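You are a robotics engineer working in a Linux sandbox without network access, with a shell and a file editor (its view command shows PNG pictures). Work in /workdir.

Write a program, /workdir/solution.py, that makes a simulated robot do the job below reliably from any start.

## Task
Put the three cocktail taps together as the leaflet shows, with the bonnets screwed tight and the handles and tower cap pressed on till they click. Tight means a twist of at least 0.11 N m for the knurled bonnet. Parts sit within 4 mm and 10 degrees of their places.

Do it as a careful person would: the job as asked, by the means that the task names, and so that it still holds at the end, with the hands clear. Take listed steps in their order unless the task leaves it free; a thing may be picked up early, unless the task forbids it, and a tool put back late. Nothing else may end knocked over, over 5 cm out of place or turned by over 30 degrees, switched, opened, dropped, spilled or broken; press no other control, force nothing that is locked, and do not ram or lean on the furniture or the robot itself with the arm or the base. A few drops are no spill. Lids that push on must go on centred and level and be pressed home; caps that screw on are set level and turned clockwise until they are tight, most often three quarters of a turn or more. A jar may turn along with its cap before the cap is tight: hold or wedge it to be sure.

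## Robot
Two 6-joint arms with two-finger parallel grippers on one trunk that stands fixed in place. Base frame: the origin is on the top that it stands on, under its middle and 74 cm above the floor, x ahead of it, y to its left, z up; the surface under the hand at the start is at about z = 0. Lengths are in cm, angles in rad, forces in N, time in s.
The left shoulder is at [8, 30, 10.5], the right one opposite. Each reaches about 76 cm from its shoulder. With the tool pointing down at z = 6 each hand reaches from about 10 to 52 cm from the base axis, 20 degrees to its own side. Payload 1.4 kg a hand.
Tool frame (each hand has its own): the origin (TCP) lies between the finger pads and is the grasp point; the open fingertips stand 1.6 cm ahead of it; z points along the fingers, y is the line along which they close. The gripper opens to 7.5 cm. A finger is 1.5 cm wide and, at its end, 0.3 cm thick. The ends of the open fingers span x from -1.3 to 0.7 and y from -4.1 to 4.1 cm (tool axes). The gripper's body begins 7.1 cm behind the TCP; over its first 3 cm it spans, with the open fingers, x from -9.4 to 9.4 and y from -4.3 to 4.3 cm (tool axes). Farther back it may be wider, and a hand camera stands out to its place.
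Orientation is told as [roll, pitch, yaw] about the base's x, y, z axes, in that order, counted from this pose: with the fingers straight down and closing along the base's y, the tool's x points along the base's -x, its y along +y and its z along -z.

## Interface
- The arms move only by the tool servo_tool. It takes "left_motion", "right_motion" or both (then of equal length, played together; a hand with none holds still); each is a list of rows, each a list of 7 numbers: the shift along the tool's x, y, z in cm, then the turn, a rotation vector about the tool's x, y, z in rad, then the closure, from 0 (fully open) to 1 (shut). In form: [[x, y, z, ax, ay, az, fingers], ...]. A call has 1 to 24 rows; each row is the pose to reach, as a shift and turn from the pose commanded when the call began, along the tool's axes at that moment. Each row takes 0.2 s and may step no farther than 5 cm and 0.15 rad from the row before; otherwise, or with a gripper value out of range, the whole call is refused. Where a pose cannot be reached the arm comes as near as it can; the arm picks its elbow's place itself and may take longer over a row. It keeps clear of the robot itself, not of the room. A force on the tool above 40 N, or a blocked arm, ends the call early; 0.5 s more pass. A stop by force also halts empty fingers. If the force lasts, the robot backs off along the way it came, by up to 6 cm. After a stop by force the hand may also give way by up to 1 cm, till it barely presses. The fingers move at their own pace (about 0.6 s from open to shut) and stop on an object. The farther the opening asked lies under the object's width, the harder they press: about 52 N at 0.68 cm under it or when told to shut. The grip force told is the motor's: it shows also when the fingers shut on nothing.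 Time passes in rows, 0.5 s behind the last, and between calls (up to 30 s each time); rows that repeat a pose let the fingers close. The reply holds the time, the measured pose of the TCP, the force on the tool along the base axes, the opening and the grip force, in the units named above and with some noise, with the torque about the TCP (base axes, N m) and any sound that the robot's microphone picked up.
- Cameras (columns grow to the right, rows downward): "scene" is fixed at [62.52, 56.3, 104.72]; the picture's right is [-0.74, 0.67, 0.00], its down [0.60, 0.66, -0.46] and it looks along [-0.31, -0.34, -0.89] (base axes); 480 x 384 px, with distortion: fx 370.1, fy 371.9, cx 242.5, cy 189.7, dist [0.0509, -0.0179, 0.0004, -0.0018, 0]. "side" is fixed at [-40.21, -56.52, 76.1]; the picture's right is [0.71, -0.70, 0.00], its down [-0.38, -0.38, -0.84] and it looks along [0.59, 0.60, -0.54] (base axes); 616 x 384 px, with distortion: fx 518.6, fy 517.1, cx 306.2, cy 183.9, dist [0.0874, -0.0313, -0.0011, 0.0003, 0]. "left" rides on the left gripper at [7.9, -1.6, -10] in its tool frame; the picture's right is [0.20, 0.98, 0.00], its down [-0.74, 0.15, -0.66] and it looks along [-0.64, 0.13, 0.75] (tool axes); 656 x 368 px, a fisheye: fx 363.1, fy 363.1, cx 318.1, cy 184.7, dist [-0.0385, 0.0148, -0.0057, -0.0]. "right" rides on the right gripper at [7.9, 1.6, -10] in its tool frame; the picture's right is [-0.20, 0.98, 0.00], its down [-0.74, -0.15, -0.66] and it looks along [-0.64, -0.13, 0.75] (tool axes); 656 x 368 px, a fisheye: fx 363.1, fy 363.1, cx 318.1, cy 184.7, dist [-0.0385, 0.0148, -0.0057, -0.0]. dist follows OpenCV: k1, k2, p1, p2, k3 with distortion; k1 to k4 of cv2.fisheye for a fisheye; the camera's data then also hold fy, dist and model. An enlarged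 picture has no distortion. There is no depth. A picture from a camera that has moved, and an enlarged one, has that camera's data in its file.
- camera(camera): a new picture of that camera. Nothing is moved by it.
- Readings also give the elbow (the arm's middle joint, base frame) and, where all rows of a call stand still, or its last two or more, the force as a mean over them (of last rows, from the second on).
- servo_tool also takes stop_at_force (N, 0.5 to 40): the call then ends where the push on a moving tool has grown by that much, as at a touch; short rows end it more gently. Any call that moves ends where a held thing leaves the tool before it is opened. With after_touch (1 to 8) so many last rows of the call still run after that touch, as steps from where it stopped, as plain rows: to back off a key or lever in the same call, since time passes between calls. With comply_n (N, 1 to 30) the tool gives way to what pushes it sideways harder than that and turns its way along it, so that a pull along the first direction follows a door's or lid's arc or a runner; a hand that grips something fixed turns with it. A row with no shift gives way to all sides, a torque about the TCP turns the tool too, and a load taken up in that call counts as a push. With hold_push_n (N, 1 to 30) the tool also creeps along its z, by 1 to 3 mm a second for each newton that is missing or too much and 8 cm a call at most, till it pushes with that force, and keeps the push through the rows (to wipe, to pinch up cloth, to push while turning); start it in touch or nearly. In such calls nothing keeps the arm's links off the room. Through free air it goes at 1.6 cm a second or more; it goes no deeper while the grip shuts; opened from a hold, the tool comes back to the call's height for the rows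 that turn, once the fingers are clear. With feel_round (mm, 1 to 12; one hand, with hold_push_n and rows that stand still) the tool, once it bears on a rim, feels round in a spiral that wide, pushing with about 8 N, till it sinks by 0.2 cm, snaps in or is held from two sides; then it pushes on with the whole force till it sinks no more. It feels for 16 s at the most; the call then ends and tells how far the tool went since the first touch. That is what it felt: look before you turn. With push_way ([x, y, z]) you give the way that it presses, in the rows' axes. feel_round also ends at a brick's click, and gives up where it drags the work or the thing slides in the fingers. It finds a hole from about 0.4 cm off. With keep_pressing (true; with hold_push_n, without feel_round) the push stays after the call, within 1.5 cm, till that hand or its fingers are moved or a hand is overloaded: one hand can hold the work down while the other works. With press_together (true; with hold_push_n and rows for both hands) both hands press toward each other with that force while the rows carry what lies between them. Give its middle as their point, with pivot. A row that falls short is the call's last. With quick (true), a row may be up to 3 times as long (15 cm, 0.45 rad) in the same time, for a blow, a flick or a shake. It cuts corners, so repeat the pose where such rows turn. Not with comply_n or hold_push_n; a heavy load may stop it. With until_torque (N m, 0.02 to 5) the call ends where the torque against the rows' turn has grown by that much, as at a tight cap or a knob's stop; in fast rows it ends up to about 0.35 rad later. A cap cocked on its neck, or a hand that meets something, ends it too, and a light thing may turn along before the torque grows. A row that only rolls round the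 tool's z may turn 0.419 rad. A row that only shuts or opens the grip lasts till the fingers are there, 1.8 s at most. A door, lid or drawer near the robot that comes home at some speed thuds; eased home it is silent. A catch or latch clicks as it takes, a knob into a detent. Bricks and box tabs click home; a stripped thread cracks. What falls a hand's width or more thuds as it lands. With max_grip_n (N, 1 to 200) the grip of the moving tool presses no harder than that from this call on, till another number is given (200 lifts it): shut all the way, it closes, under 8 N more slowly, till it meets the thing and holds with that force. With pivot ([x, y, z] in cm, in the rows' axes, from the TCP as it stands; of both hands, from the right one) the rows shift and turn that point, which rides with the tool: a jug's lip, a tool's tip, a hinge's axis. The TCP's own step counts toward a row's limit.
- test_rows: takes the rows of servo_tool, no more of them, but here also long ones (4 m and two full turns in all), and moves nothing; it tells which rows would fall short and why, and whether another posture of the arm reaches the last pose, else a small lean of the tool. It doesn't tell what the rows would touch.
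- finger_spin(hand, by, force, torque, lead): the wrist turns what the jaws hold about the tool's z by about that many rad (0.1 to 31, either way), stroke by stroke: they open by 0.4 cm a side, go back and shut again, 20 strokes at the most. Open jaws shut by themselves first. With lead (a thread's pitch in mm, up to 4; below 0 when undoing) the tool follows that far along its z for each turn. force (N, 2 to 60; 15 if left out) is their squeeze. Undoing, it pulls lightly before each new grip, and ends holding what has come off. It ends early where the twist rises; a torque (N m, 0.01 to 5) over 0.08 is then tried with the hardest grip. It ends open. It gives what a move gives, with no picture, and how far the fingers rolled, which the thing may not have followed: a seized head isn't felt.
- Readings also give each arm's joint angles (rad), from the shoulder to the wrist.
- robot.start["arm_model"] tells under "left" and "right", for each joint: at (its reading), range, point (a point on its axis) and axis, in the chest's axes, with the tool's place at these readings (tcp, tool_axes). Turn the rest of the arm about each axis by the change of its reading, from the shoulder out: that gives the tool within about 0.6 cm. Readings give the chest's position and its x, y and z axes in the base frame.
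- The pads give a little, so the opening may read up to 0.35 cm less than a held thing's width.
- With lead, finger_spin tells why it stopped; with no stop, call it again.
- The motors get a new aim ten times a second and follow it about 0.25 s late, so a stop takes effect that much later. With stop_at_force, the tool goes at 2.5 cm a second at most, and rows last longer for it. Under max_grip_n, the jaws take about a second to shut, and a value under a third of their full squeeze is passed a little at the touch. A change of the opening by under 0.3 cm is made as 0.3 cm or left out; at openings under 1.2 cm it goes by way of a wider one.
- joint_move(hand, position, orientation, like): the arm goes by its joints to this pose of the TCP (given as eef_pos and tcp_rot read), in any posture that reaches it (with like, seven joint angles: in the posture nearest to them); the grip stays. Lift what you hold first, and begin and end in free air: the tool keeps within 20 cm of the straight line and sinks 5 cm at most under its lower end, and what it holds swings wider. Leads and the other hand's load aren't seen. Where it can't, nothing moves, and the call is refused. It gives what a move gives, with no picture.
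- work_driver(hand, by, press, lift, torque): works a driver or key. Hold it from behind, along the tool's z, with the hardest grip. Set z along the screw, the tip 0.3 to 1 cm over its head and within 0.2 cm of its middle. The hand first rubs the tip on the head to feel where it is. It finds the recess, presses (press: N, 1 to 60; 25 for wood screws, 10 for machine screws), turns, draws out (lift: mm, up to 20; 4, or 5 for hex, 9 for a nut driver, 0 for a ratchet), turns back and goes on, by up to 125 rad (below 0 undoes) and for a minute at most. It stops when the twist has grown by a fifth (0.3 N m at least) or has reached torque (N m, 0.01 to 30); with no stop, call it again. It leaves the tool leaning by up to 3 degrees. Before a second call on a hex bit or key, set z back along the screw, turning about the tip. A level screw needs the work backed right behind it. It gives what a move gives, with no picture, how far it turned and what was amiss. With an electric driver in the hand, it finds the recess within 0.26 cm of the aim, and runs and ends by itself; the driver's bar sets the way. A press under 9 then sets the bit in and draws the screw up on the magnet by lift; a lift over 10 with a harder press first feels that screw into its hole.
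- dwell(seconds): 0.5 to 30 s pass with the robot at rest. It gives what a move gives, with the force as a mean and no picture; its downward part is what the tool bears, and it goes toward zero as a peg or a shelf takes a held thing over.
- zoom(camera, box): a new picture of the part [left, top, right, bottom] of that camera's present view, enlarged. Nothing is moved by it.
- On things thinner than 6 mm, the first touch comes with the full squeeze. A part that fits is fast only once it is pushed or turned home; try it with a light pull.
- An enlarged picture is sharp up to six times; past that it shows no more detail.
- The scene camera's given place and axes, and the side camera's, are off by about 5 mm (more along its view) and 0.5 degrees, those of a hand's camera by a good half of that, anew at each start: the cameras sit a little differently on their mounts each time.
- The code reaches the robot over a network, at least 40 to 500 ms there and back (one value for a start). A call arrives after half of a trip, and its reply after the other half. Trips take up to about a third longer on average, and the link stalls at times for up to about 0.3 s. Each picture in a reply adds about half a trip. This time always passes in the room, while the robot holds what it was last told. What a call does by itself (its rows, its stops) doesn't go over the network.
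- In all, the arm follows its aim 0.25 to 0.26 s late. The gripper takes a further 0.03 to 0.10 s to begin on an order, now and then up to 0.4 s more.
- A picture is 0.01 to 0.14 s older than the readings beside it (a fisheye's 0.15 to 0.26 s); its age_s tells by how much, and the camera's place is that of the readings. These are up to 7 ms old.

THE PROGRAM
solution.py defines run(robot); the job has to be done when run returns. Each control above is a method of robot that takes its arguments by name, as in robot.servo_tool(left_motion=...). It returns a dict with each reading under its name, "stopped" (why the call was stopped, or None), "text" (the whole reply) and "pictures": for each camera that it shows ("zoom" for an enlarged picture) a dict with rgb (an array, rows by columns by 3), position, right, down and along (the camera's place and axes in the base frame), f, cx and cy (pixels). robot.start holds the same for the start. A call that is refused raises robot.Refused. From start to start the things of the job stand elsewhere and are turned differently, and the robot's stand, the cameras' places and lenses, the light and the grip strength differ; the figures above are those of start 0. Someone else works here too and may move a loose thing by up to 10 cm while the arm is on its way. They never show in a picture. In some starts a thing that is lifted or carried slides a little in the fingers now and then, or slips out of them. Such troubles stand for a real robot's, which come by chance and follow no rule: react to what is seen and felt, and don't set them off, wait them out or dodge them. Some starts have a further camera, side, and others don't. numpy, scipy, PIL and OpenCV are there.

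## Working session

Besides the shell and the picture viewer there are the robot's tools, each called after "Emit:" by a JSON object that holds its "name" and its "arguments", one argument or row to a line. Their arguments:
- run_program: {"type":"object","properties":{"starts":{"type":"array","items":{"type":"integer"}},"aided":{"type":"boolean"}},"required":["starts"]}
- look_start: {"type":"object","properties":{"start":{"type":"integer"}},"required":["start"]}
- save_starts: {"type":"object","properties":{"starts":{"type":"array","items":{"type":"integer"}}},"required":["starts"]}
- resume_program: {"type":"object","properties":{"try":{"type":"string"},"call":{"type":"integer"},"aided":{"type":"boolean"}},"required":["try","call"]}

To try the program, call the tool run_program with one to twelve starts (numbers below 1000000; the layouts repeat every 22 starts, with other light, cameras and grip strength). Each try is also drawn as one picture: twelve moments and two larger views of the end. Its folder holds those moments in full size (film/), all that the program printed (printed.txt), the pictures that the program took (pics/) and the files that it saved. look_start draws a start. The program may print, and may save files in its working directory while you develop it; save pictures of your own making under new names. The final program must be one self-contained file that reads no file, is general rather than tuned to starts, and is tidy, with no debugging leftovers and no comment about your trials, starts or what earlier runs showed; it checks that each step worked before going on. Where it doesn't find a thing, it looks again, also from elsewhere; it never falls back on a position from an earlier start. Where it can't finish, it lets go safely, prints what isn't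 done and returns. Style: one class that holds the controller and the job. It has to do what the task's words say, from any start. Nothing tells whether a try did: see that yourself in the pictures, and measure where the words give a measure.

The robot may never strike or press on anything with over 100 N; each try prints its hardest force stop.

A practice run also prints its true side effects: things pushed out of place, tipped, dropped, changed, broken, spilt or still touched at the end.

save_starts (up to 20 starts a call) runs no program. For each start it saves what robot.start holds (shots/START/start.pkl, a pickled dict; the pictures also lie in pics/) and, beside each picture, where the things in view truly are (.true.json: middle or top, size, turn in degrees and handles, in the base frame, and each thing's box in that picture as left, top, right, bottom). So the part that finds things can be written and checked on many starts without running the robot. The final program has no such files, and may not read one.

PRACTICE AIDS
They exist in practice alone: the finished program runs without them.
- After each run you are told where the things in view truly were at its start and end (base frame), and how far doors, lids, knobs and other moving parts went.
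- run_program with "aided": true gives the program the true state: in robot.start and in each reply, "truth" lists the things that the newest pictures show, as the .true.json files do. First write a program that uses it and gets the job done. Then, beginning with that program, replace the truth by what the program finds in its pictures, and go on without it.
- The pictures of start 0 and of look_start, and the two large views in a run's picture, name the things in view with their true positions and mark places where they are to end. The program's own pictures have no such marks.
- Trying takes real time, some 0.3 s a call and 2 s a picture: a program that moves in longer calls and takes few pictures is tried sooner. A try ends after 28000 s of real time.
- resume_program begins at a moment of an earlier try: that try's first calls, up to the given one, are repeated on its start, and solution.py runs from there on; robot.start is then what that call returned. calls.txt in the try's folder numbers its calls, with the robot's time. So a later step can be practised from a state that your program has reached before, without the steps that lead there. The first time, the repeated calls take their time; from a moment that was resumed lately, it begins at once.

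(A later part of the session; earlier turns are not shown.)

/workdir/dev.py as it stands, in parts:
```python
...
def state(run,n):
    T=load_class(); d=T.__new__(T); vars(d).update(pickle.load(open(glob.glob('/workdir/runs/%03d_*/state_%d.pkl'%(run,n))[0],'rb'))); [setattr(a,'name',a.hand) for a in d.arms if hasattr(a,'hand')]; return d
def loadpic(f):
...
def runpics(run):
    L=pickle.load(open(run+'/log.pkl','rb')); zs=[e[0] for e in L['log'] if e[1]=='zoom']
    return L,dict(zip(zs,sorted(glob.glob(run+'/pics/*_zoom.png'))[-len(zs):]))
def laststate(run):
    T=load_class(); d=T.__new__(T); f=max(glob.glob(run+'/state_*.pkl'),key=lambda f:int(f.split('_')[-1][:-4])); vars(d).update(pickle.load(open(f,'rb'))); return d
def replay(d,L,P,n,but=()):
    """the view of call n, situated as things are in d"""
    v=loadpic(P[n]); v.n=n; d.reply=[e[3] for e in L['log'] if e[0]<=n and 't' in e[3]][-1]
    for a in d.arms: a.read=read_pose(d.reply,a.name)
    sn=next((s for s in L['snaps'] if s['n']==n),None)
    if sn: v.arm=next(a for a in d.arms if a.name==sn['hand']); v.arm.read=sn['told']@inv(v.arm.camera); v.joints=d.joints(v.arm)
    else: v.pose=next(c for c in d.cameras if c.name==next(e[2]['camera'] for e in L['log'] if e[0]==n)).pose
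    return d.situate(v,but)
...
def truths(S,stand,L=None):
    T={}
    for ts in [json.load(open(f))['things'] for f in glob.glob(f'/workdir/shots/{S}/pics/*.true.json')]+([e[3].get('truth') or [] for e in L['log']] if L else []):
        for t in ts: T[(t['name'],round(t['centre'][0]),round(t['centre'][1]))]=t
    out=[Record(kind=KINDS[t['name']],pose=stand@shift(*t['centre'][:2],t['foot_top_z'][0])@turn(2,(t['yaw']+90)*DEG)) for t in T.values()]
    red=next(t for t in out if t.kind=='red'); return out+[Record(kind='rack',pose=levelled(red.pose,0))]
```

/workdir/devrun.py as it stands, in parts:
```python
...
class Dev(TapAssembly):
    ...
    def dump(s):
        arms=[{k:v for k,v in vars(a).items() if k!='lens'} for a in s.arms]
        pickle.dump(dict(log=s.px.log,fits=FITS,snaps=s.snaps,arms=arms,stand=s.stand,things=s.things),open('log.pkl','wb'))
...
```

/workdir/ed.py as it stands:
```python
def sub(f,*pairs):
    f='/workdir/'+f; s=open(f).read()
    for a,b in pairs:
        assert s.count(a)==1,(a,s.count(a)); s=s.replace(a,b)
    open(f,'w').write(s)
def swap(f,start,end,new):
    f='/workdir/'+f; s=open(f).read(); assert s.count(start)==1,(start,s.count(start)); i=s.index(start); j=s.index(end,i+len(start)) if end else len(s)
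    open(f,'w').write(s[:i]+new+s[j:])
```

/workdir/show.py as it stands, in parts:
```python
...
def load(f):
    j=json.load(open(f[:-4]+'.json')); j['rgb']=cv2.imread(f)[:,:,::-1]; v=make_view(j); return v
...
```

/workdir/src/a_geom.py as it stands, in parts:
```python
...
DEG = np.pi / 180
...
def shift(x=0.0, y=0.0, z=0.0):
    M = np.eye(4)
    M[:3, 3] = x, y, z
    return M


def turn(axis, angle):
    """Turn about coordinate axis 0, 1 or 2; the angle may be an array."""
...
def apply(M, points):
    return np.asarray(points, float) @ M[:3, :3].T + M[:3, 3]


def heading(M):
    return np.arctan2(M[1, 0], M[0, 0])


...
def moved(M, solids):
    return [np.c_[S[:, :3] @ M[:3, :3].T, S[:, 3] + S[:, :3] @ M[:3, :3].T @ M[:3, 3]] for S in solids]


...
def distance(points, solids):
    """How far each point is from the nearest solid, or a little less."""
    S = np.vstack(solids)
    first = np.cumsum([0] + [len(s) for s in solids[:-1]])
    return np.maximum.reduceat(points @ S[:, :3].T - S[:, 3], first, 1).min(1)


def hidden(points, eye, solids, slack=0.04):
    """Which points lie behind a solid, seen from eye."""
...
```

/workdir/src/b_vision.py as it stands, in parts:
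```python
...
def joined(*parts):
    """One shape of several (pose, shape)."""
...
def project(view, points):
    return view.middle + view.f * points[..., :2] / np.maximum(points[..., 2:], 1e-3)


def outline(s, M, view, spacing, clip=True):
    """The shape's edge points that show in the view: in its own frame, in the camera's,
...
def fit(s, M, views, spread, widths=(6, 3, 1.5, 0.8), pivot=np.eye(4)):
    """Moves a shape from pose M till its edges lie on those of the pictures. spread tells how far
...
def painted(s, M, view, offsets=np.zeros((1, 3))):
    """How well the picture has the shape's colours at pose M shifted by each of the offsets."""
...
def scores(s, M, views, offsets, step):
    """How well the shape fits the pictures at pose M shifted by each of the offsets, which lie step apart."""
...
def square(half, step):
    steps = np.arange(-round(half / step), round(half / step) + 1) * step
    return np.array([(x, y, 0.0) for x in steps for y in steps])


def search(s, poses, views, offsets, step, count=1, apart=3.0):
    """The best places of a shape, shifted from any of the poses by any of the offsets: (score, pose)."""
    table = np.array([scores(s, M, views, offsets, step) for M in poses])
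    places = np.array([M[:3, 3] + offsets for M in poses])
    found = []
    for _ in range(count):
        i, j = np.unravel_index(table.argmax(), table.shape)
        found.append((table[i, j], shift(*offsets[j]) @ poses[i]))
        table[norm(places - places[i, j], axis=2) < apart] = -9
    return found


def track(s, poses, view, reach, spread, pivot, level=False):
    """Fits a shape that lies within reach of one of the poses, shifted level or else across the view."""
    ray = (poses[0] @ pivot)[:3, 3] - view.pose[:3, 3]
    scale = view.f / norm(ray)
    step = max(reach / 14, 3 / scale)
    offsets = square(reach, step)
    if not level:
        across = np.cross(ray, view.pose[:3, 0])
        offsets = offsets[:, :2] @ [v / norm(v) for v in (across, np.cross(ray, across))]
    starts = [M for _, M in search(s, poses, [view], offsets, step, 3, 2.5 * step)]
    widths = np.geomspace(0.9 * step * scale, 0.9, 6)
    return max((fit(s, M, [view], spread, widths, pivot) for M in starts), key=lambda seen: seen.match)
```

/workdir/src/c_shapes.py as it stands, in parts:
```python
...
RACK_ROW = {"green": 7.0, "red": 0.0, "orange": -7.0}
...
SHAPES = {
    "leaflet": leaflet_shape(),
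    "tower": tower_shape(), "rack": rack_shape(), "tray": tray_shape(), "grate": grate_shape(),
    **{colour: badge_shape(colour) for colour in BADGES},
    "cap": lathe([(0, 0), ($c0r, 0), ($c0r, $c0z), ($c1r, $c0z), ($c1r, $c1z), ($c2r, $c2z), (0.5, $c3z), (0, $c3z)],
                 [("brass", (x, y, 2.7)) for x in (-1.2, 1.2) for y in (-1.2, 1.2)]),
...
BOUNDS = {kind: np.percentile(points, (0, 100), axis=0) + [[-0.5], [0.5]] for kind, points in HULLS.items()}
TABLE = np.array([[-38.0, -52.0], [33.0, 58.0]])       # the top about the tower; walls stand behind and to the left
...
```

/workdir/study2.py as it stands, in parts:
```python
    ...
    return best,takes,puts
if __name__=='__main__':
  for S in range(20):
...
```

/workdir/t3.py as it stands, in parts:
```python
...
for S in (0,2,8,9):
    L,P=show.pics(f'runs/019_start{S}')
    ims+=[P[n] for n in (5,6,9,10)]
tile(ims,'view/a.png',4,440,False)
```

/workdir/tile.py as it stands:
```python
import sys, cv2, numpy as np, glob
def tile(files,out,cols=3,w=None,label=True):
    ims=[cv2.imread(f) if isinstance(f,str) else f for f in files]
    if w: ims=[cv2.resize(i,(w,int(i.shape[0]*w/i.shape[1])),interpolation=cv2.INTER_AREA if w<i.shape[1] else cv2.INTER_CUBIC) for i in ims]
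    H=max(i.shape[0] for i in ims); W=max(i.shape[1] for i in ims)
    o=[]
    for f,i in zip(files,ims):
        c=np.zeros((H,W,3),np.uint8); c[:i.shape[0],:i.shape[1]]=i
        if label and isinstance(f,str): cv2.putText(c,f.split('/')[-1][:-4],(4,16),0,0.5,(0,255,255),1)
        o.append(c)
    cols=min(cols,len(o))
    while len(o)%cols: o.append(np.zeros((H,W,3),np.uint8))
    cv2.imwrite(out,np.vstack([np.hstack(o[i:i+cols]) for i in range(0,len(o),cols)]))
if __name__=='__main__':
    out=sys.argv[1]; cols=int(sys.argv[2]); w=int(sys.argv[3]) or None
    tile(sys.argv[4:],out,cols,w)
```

```bash
cd /workdir && python3 - <<'E'
from ed import *
swap('src/b_vision.py',"def search(","def track(",'''def search(s, poses, views, offsets, step, count=1, apart=3.0, allowed=None):
    """The best places of a shape, shifted from any of the poses by any of the offsets: (score, pose)."""
    table = np.array([scores(s, M, views, offsets, step) for M in poses])
    places = np.array([M[:3, 3] + offsets for M in poses])
    if allowed:
        table[~allowed(places.reshape(-1, 3)).reshape(table.shape)] = -9
    found = []
    while len(found) < count and table.max() > -9:
        i, j = np.unravel_index(table.argmax(), table.shape)
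        found.append((table[i, j], shift(*offsets[j]) @ poses[i]))
        table[norm(places - places[i, j], axis=2) < apart] = -9
    return found


''')
E
cat > sv.py <<'E'
from dev import *
TURNS=dict(leaflet=1,rack=1,tray=2,grate=2,cap=36,bonnet=36,bush=36)
def loaded():
    parts=[(np.eye(4),SHAPES['rack'])]
    for c,y in RACK_ROW.items(): parts+=[(shift(0,y,1.4),SHAPES[c]),(shift(5.2,y,1.4),SHAPES['handle'])]
    s=joined(*parts); s.paint+=[('dark',(5.2,y,z)) for y in RACK_ROW.values() for z in (9.6,)]
    return s
FULL=loaded()
def shows(view,points):
    Q=apply(inv(view.pose),points); uv=project(view,Q); ok=(Q[:,2]>5)&((uv>0)&(uv<view.size)).all(1)
    ok[ok]=~hidden(points[ok],view.pose[:3,3],view.screens); return ok
def scan(d,view,kind,count):
    s=FULL if kind=='rack' else SHAPES[kind]; lo,hi=BOUNDS[kind]; size=(hi-lo)[:2].max()
    step=np.clip(size/16,.3,1.5); half=min(step*20,15 if view.arm is None else 9); half=round(half/step)*step
    yaws=[0] if TURNS[kind]>2 else np.arange(0,360/TURNS[kind],8)
    grid=square(60,2)+[0,0,0]; grid=grid[((grid[:,:2]>=TABLE[0])&(grid[:,:2]<=TABLE[1])).all(1)]
    ok=shows(view,grid+Z)
    solids=[S for t in d.things for S in moved(t.pose,SHAPES[t.kind].solids)]+d.room
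    ok[ok]=distance(grid[ok]+.3*Z,solids)>0
    if not ok.any(): return []
    good=set(map(tuple,(grid[ok,:2]/2).astype(int)))
    mask=np.zeros((201,201),bool); mask[tuple((grid[ok,:2]/2+100).astype(int).T)]=True
    tiles=np.unique(np.round(grid[ok]/(2*half)),axis=0)*2*half
    bare=Record(**{**vars(view),'screens':[]})
    poses=[shift(*p)@turn(2,a*DEG) for p in tiles for a in yaws]
    found=search(s,poses,[bare],square(half,step),step,count,max(2,size/4),lambda p:mask[tuple(np.round(p[:,:2]/2+100).astype(int).T)])
    out=[]
    for sc,M in found:
        scale=view.f/norm(M[:3,3]-view.pose[:3,3])
        if len(yaws)>1: sc,M=search(s,[M@turn(2,a*DEG) for a in range(-6,7,2)],[view],square(1.5*step,step/3),step/3)[0]
        w=max(step/(3 if len(yaws)>1 else 1)*scale,1.5)
        r=fit(s,M,[view],[1,1,.2,.01,.01,.05 if len(yaws)>1 else 1e-4],np.geomspace(w,.8,4))
        r.score=sc; r.paint=painted(s,r.pose,view)[0]; r.share=r.count/max(len(outline(s,r.pose,bare,5,False)[0]),1); r.scale=scale
        r.fine=scores(s,r.pose,[view],np.zeros((1,3)),0)[0]
        out.append(r)
    return out
if __name__=='__main__':
    kinds=sys.argv[1].split(','); run0=int(sys.argv[2]); rows=[]
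    for run in sorted(glob.glob('runs/%03d_*'%run0)):
        S=int(run.split('start')[1]); L,P=runpics(run); d=laststate(run); T=truths(S,d.stand,L); d.room=d.room[:6]
        ns=sorted(P) if run0==19 else sorted(P)[-9:-3]
        for kind in kinds:
            order=list(TURNS); before=order[:order.index(kind)]
            d.things=d.things[:1]+[t for t in T if t.kind in before]
            if 'rack' in before: R=T[-1].pose; d.things+=[Record(kind=k,pose=R@shift(x,y,z)) for c,y in RACK_ROW.items() for k,x,z in ((c,0,1.4),('handle',5.2,1.4),('lever',-5.2,.5))]
            if 'leaflet' in before: d.things.append(Record(kind='leaflet',pose=shift(14,29,0)))
            for n in ns:
                if kind=='leaflet' and n not in ns[:2]: continue
                v=replay(d,L,P,n); t0=time.time(); R=scan(d,v,kind,6 if TURNS[kind]>2 else 3); dt=time.time()-t0
                for r in R:
                    e=min([norm(r.pose[:2,3]-t.pose[:2,3]) for t in T if t.kind==kind]+[99])
                    a=min([abs(((heading(r.pose)-heading(t.pose))/DEG+180/TURNS[kind])%(360/TURNS[kind])-180/TURNS[kind]) for t in T if t.kind==kind]+[99]) if TURNS[kind]<3 else 0
                    rows.append((kind,S,n,e,a,r.score,r.fine,r.match,r.paint,r.share,r.count,r.scale,dt,*r.pose[:2,3],heading(r.pose)/DEG))
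    pickle.dump(rows,open(f'sv_{sys.argv[1]}_{run0}.pkl','wb'))
E
(time python3 sv.py leaflet,rack 19) 2>&1 | grep -E "real|Error|line" & (time python3 sv.py tray,grate,cap,bonnet,bush 20) 2>&1 | grep -E "real|Error|line"; wait
```

```text
real	2m12.107s
real	5m49.386s
```

```bash
cd /workdir && cat > svs.py <<'E'
import pickle,sys,numpy as np
np.set_printoptions(suppress=True,precision=2,linewidth=200)
rows=[r for f in sys.argv[1:] for r in pickle.load(open(f,'rb'))]
for kind in dict.fromkeys(r[0] for r in rows):
    A=np.array([r[1:] for r in rows if r[0]==kind],float)  # S n e a score fine match paint share count scale dt x y h
    true=(A[:,2]<2)&(A[:,3]<6) if kind!='leaflet' else (abs(A[:,12]-14)<4)&(abs(A[:,13]-30)<6)&(abs((A[:,14]+180)%360-180)<12)
    vis=A[:,8]>.55; print('==',kind,'true',true.sum(),'vis',(true&vis).sum(),'starts',len(set(A[true&vis,0])),'time',A[:,11].mean().round(1))
    for nm,c in (('score',4),('fine',5),('match',6),('paint',7)):
        print('  ',nm,'true',np.percentile(A[true&vis,c],(0,10,25,50,100)) if (true&vis).any() else None,'false',np.percentile(A[~true&vis,c],(50,90,97,100)))
E
python3 svs.py sv_leaflet,rack_19.pkl sv_tray*_20.pkl
```

```text
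== leaflet true 9 vis 9 starts 5 time 1.4
   score true [0.64 0.66 0.88 0.97 1.06] false [0.56 0.96 1.   1.05]
   fine true [0.61 0.64 0.75 0.98 1.07] false [0.52 0.92 0.95 1.03]
   match true [0.79 0.82 0.83 0.84 0.86] false [0.67 0.84 0.85 0.87]
   paint true [0.52 0.52 0.53 0.8  0.97] false [0.39 0.7  0.86 0.9 ]
== rack true 55 vis 47 starts 10 time 3.2
   score true [0.49 0.55 0.62 0.69 0.85] false [0.25 0.36 0.38 0.41]
   fine true [0.49 0.54 0.63 0.68 0.84] false [0.22 0.34 0.36 0.38]
   match true [0.77 0.79 0.81 0.82 0.84] false [0.45 0.57 0.61 0.71]
   paint true [0.44 0.55 0.6  0.79 0.97] false [0.19 0.25 0.28 0.34]
== tray true 8 vis 8 starts 4 time 1.6
   score true [0.63 0.64 0.65 0.66 0.71] false [0.29 0.41 0.45 0.49]
   fine true [0.6  0.61 0.62 0.63 0.71] false [0.23 0.37 0.4  0.41]
   match true [0.73 0.74 0.75 0.79 0.84] false [0.35 0.51 0.55 0.57]
   paint true [0. 0. 0. 0. 0.] false [0. 0. 0. 0.]
== grate true 8 vis 8 starts 4 time 2.4
   score true [0.55 0.56 0.66 0.72 0.79] false [0.25 0.59 0.66 0.7 ]
   fine true [0.5  0.52 0.66 0.73 0.79] false [0.19 0.54 0.59 0.64]
   match true [0.78 0.79 0.79 0.8  0.83] false [0.2  0.68 0.75 0.8 ]
   paint true [0.29 0.38 0.5  0.77 0.86] false [0.37 0.63 0.69 0.73]
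== cap true 7 vis 7 starts 4 time 0.5
   score true [0.16 0.18 0.21 0.71 0.88] false [0.17 0.26 0.3  0.37]
   fine true [0.14 0.16 0.17 0.82 0.89] false [0.12 0.26 0.34 0.42]
   match true [0.2  0.22 0.27 0.77 0.82] false [0.26 0.38 0.42 0.53]
   paint true [0.5  0.5  0.5  0.85 1.  ] false [0.   0.63 0.96 1.  ]
== bonnet true 20 vis 16 starts 4 time 0.4
   score true [0.13 0.21 0.28 0.32 0.54] false [0.13 0.31 0.33 0.37]
   fine true [0.09 0.18 0.24 0.31 0.53] false [0.1  0.17 0.22 0.38]
   match true [0.39 0.42 0.49 0.64 0.69] false [0.32 0.49 0.58 0.68]
   paint true [0. 0. 0. 0. 0.] false [0. 0. 0. 0.]
== bush true 18 vis 18 starts 4 time 0.4
   score true [0.84 0.88 0.9  0.92 0.99] false [0.38 0.42 0.45 0.56]
   fine true [0.84 0.9  0.92 0.95 1.04] false [0.31 0.41 0.43 0.49]
   match true [0.63 0.7  0.72 0.77 0.82] false [0.24 0.42 0.59 0.67]
   paint true [1. 1. 1. 1. 1.] false [0.92 1.   1.   1.  ]
```

```bash
cd /workdir && python3 - <<'E'
import pickle,numpy as np
np.set_printoptions(suppress=True,precision=2,linewidth=200)
rows=pickle.load(open('sv_leaflet,rack_19.pkl','rb'))
A=np.array([r[1:] for r in rows if r[0]=='leaflet'],float)
for S in sorted(set(A[:,0])):
    for n in (3,4):
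        B=A[(A[:,0]==S)&(A[:,1]==n)]
        if len(B): print(B[B[:,5].argmax()][[0,1,5,6,7,8,12,13,14]], B[:,5])
E
python3 - <<'E'
from dev import *
ims=[]
for kind in ('cap','bonnet'):
  k=0
  for S in (0,1,2,3):
    run=f'runs/020_start{S}'; L,P=runpics(run); d=laststate(run); T=truths(S,d.stand,L)
    for n in sorted(P)[-9:]:
        v=replay(d,L,P,n)
        for t in T:
            if t.kind!=kind: continue
            Q=apply(inv(v.pose),t.pose[:3,3]+Z); uv=project(v,Q)
            if Q[2]<5 or (uv<40).any() or (uv>v.size-40).any() or hidden((t.pose[:3,3]+Z)[None],v.pose[:3,3],v.screens)[0] or k>=(8 if kind=='cap' else 16): continue
            r=track(SHAPES[kind],[t.pose],v,2.,[1,1,.3,.01,.01,1e-4],shift(z=1),True); uv=project(v,apply(inv(v.pose),r.pose[:3,3]+Z)); h=(4 if kind=='cap' else 2.6)*v.f/Q[2]; z=100/h
            A=np.array([[z,0,100-z*uv[0]],[0,z,100-z*uv[1]]]); im=cv2.warpAffine((255*(cv2.imread(P[n])/255)**.7).astype(np.uint8),A,(200,200),flags=cv2.INTER_CUBIC)
            for p in outline(SHAPES[kind],r.pose,v,5)[2]: cv2.circle(im,tuple(np.round((A@np.r_[p,1])*16).astype(int)),12,(0,255,0),-1,cv2.LINE_AA,4)
            cv2.putText(im,'%d/%d %.2f'%(S,n,r.match),(2,14),0,.45,(0,255,255)); ims.append(im); k+=1
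tile(ims,'view/a.png',8)
E
```

```text
[  0.     3.     0.78   0.87   0.03   1.     9.5  -48.73  90.22] [0.5  0.78 0.49]
[   0.      4.      0.55    0.63    0.25    1.    -33.91    1.7  -108.85] [0.25 0.55 0.37]
[ 1.    3.    0.9   0.83  0.7   0.8  15.28 36.52 -0.07] [0.9  0.63 0.63]
[ 1.    4.    0.72  0.82  0.58  0.7  13.61 36.12 -0.9 ] [0.72 0.45 0.37]
[ 2.    3.    1.02  0.86  0.81  1.   15.45 31.82 -0.4 ] [1.02 0.52 0.49]
[ 2.    4.    1.07  0.85  0.97  1.   15.36 31.48 -0.64] [1.07 0.41 0.44]
[ 3.    3.    1.    0.84  0.92  1.   13.62 35.23  1.63] [1.   0.64 0.41]
[  3.     4.     0.56   0.7    0.     0.86  -5.89  46.49 153.4 ] [ 0.56 -0.03  0.56]
[ 4.    3.    0.93  0.85  0.65  0.95 14.73 37.68 -0.45] [0.93 0.57 0.29]
[  4.     4.     0.79   0.82   0.     0.38 -11.67  46.19 158.3 ] [0.78 0.62 0.79]
[ 5.    3.    0.75  0.79  0.52  0.77 15.74 34.56 -2.4 ] [0.75 0.57 0.55]
[ 5.    4.    0.64  0.86  0.53  0.62 13.3  34.09 -2.15] [0.64 0.29 0.46]
[ 7.    3.    0.98  0.84  0.8   1.   12.58 27.58 -0.75] [0.98 0.68 0.52]
[ 7.    4.    0.61  0.83  0.52  0.6  12.47 27.26 -0.94] [0.45 0.61 0.44]
[ 8.    3.    0.93  0.84  0.81  0.94 13.79 37.05  0.22] [0.93 0.53 0.51]
[ 8.    4.    0.96  0.7   0.87  1.   13.74 37.09 -0.41] [0.96 0.5  0.25]
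[ 9.    3.    0.94  0.84  0.76  0.93 13.86 36.18  2.61] [0.94 0.53 0.68]
[ 9.    4.    1.03  0.85  0.9   1.   13.37 36.04  1.75] [1.03 0.6  0.52]
[13.    3.    0.92  0.83  0.76  0.83 12.99 34.18  2.02] [0.92 0.61 0.35]
[13.    4.    1.07  0.83  0.89  1.   12.17 34.15  1.09] [1.07 0.46 0.28]
```

View /workdir/view/a.png

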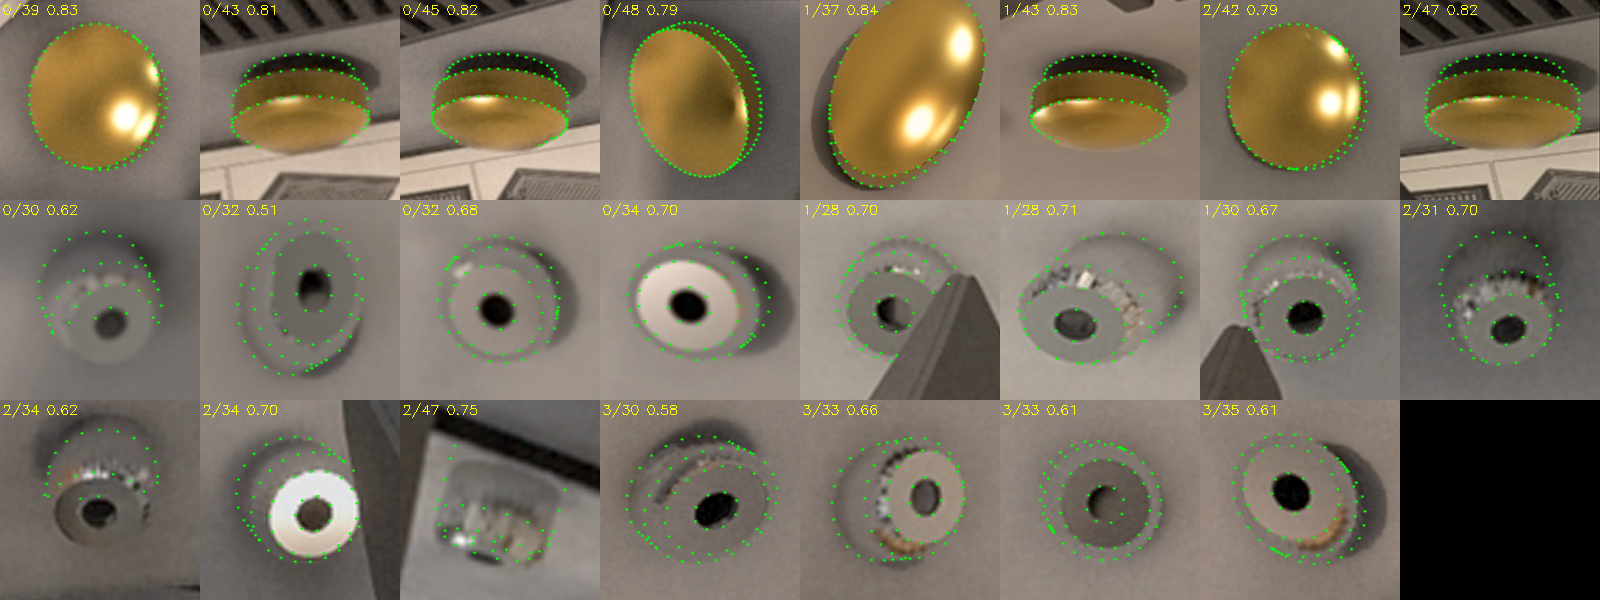

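```bash
cd /workdir && python3 - <<'E'
from dev import *
ims=[]
for S,n,M in ((2,3,shift(15.45,31.82)),(9,4,shift(13.37,36.04)@turn(2,1.75*DEG)),(0,3,shift(14,33))):
    run=f'runs/019_start{S}'; L,P=runpics(run); d=laststate(run); v=replay(d,L,P,n); s=SHAPES['leaflet']
    r=track(s,[M@turn(2,a*DEG) for a in (-3,0,3)],v,6 if S==0 else 1,[1,1,.3,.01,.01,.05],np.eye(4),True); print(r.match,r.pose[:3,3],painted(s,r.pose,v),scores(s,r.pose,[v],np.zeros((1,3)),0),r.count)
    ys,ks=np.meshgrid(np.arange(22,-22,-1/12),np.arange(31,-1,-1/12)); Q=apply(inv(v.pose)@r.pose,np.stack([ks*.5,ys,.3+ks*.866],-1)); uv=project(v,Q).astype(np.float32)
    im=cv2.remap(cv2.imread(P[n]),uv,None,cv2.INTER_CUBIC); ims.append((255*(im/255)**.8).astype(np.uint8))
tile(ims,'view/a.png',3)
E
```

```text
0.8631971981622897 [15.448 31.724  0.096] [0.81] [1.018] 86
0.8573179824299487 [13.303 36.006  0.403] [0.901] [1.029] 96
0.8408259967797176 [13.245 26.532  0.287] [0.805] [0.819] 79<string>:427: RuntimeWarning: divide by zero encountered in log2
```

View /workdir/view/a.png

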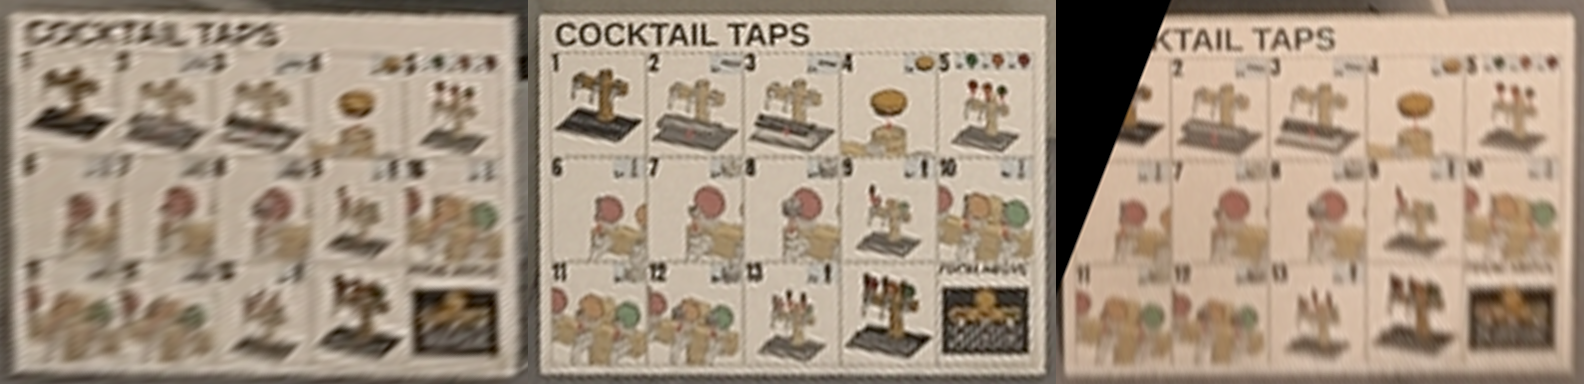

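```bash
cd /workdir && sed -n '/^STATE=(/,$p' runs/017_start6/solution.py; cut -c1-230 runs/017_start6/log.txt | tail -42; cut -c1-250 runs/018_start6/log.txt | sed -n 14,32p
```

```text
STATE=(16,205)
def bt(d):
    return [(t['centre'][2],t['yaw']) for t in d.px.log[-1][3]['truth'] if 'bonnet' in t['name'] and t['centre'][2]>15]
def experiment(d):
    goal=shift(NECK_X,7.8,19.1); arm=d.arms[0]; thing=[t for t in d.things if t.kind=='bonnet' and t.pose[2,3]>15][0]
    arm,poses=d.choose_stroke(thing); poses=shift(.16,.06,-.07-.2)@poses
    for s in range(14):
        d.approach(arm,poses[0],(0,),.1); d.checkpoint('stroke')
        d.grasp(arm,2.9,25)
        st=d.follow(arm,poses[[*range(1,20),19,19]],hold_push_n=3,push_way=[*map(float,-d.tool(arm)[2,:3])],until_torque=.15); d.off(arm,poses[-1],str(bt(d)))
        if st: break
        d.open_to(arm,5.1); d.follow(arm,poses[18::-1]); poses=shift(z=-.04)@poses
    d.checkpoint('tight')
    d.snap(arm,goal[:3,3]+1*Z,3)
    for k in range(6):
        c=shift(*(d.tool(arm)@shift(.2,0,1.5))[:3,3]); T=d.tool(arm)
        d.follow(arm,np.array([c@turn(2,-3*DEG)@inv(c)@T]*4)); d.off(arm,poses[-1],str(bt(d)))
[208 373s] approach off mm [-0.4  0.8  0.1] deg [ 0.3 -0.1 -0.2] F [1.1, -1.3, 1.5] T [0.04, 0.05, 0.04] w 5.07 0.1
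[208 373s] checkpoint stroke 2
[210 381s] [(19.9, 31.0)] off mm [-0.6 -1.3 -0.6] deg [-0.3 -0.1  0.7] F [-0.7, 1.1, 8.5] T [-0.05, -0.1, 0.05] w 2.75 24.6
[213 388s] approach off mm [-0.2 -0.2  0.4] deg [ 0.2 -0.2 -0. ] F [0.7, 1.0, -0.1] T [-0.02, 0.0, -0.06] w 5.07 0.0
[213 388s] checkpoint stroke 15
[215 396s] [(19.8, -61.0)] off mm [-1.3 -0.7 -0.9] deg [-0.2 -0.2  0.9] F [0.0, 0.0, 9.2] T [0.03, 0.11, 0.03] w 2.77 23.2
[219 404s] approach off mm [0.  1.  0.2] deg [ 0.3 -0.   0.1] F [0.3, -1.4, 0.9] T [-0.01, -0.03, 0.0] w 5.07 0.0
[219 404s] checkpoint stroke 30
[221 412s] [(19.8, -154.0)] off mm [-0.4 -0.6 -0.9] deg [-0.5 -0.2  0.9] F [-2.9, 0.2, 3.4] T [0.03, -0.05, 0.06] w 2.77 23.2
[224 420s] approach off mm [-0.8 -0.1  0. ] deg [0.4 0.3 0. ] F [0.3, 1.5, -1.0] T [-0.02, -0.01, -0.03] w 5.07 0.0
[224 420s] checkpoint stroke 44
[226 429s] [(19.8, 113.0)] off mm [-0.8 -0.6 -1.4] deg [-0.2 -0.2  0.9] F [0.1, 0.2, 8.8] T [-0.04, 0.02, 0.04] w 2.81 23.4
[230 437s] approach off mm [-0.1  0.4  0.9] deg [ 0.2  0.1 -0.1] F [-1.3, 2.2, -1.8] T [-0.03, 0.02, -0.03] w 5.1 0.0
[230 437s] checkpoint stroke 58
[232 447s] [(19.7, 20.0)] off mm [-0.9 -0.6 -0.5] deg [-0.2 -0.3  0.8] F [-1.3, 0.2, 7.3] T [-0.05, -0.02, 0.08] w 2.81 24.0
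[235 454s] approach off mm [0.6 0.3 0.8] deg [ 0.  -0.1 -0.1] F [-1.2, 1.5, -2.4] T [-0.01, -0.01, 0.01] w 5.12 0.1
[235 454s] checkpoint stroke 72
[237 461s]    > {'hold_push_n': 3, 'until_torque': 0.15} ['stopped in row 13 (left hand): the torque grew by the amount asked; the commanded pose is now the measured one']
[237 461s] [(19.7, -39.0)] off mm [-2.9 -1.8 -0.1] deg [-0.3 -0.  35.3] F [0.5, -0.5, 1.6] T [0.09, -0.11, -0.14] w 2.82 23.8
[237 461s] checkpoint tight 79
[239 462s] [(19.7, -41.0)] off mm [-2.6 -1.3 -0.1] deg [-0.5  0.  33.6] F [-2.8, -1.1, 0.4] T [0.18, -0.18, 0.18] w 2.82 23.2
[240 464s] [(19.7, -43.0)] off mm [-2.5 -1.7 -0.1] deg [-0.4  0.3 31. ] F [-2.4, -0.4, 0.3] T [0.16, -0.21, 0.23] w 2.82 23.4
[241 465s] [(19.7, -46.0)] off mm [-2.4 -1.6 -0.1] deg [-0.4  0.2 28.2] F [-2.3, -0.2, -0.6] T [0.09, -0.18, 0.23] w 2.82 23.8
[242 466s] [(19.7, -49.0)] off mm [-2.2 -1.5  0.2] deg [-0.5  0.3 24.9] F [-4.4, -0.7, 0.1] T [0.11, -0.19, 0.27] w 2.82 23.4
[243 468s] [(19.7, -49.0)] off mm [-2.  -1.   0.2] deg [-0.1  0.4 22.3] F [-3.5, -0.1, 0.4] T [0.06, -0.21, 0.24] w 2.81 23.4
[244 469s] [(19.7, -49.0)] off mm [-2.3 -1.  -0.1] deg [-0.3  0.  19.5] F [-0.2, -1.3, 3.8] T [0.01, -0.01, 0.22] w 2.81 23.2
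[262 498s] pressed 16 [([39.3, 10.5, 20.6], -60.0, 4)] off mm [ 1.9  2.1 -2.3] deg [-0.2 -2.4  0.6] F [-8.5, -0.1, 15.7] T [0.05, 0.24, 0.03] w 5.29 51.0
[263 499s]    > {'hold_push_n': 22} ['heard: snap']
[263 499s] pressed 22 [([39.3, 10.5, 20.5], -60.0, 0)] off mm [ 3.3  2.  -7.1] deg [ 0.3 -3.   0.3] F [-11.6, -4.2, 20.4] T [0.85, 0.34, 0.57] w 5.3 50.9
[264 500s] pressed 28 [([39.3, 10.5, 20.5], -60.0, 0)] off mm [  2.6   2.2 -11.7] deg [ 0.7 -3.8  0.3] F [-16.3, -3.0, 25.3] T [0.64, 0.15, 0.38] w 5.3 51.4
[269 505s] sight_place match 0.71 286 moved mm [-0.3  1.1  0.3] deg [ 0.3 -0.2  0.3]
[269 505s] TRUTH [('lever', [29.3, 18.3, 20.1], [17.8, 22.4], -69.0, 0), ('cap', [39.3, 10.5, 20.5], [19.0, 21.9], -60.0, 0), ('bonnet', [29.3, 18.3, 19.7], [18.6, 20.8], -40.0, 0)]
[269 505s] checkpoint done 43
[269 505s] Traceback (most recent call last):
  File "solution.py", line 1126, in run
    try: experiment(d)
         ~~~~~~~~~~^^^
  File "solution.py", line 1154, in experiment
    put(d,pick_of(d,'red'),shift(SLOT_X,7.8,SLOT_Z-1.3),'negroni',(8,))
    ~~~^^^^^^^^^^^^^^^^^^^^^^^^^^^^^^^^^^^^^^^^^^^^^^^^^^^^^^^^^^^^^^^^
  File "solution.py", line 1143, in put
    arm,pose=carry(d,thing,goal); pt=goal[:3,3]+2*Z
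             ~~~~~^^^^^^^^^^^^^^
  File "solution.py", line 1135, in carry
    arm,hold=d.choose_grip(thing,goal); d.say(thing.kind,arm.hand,np.arccos(-hold[2,2])/DEG)
```

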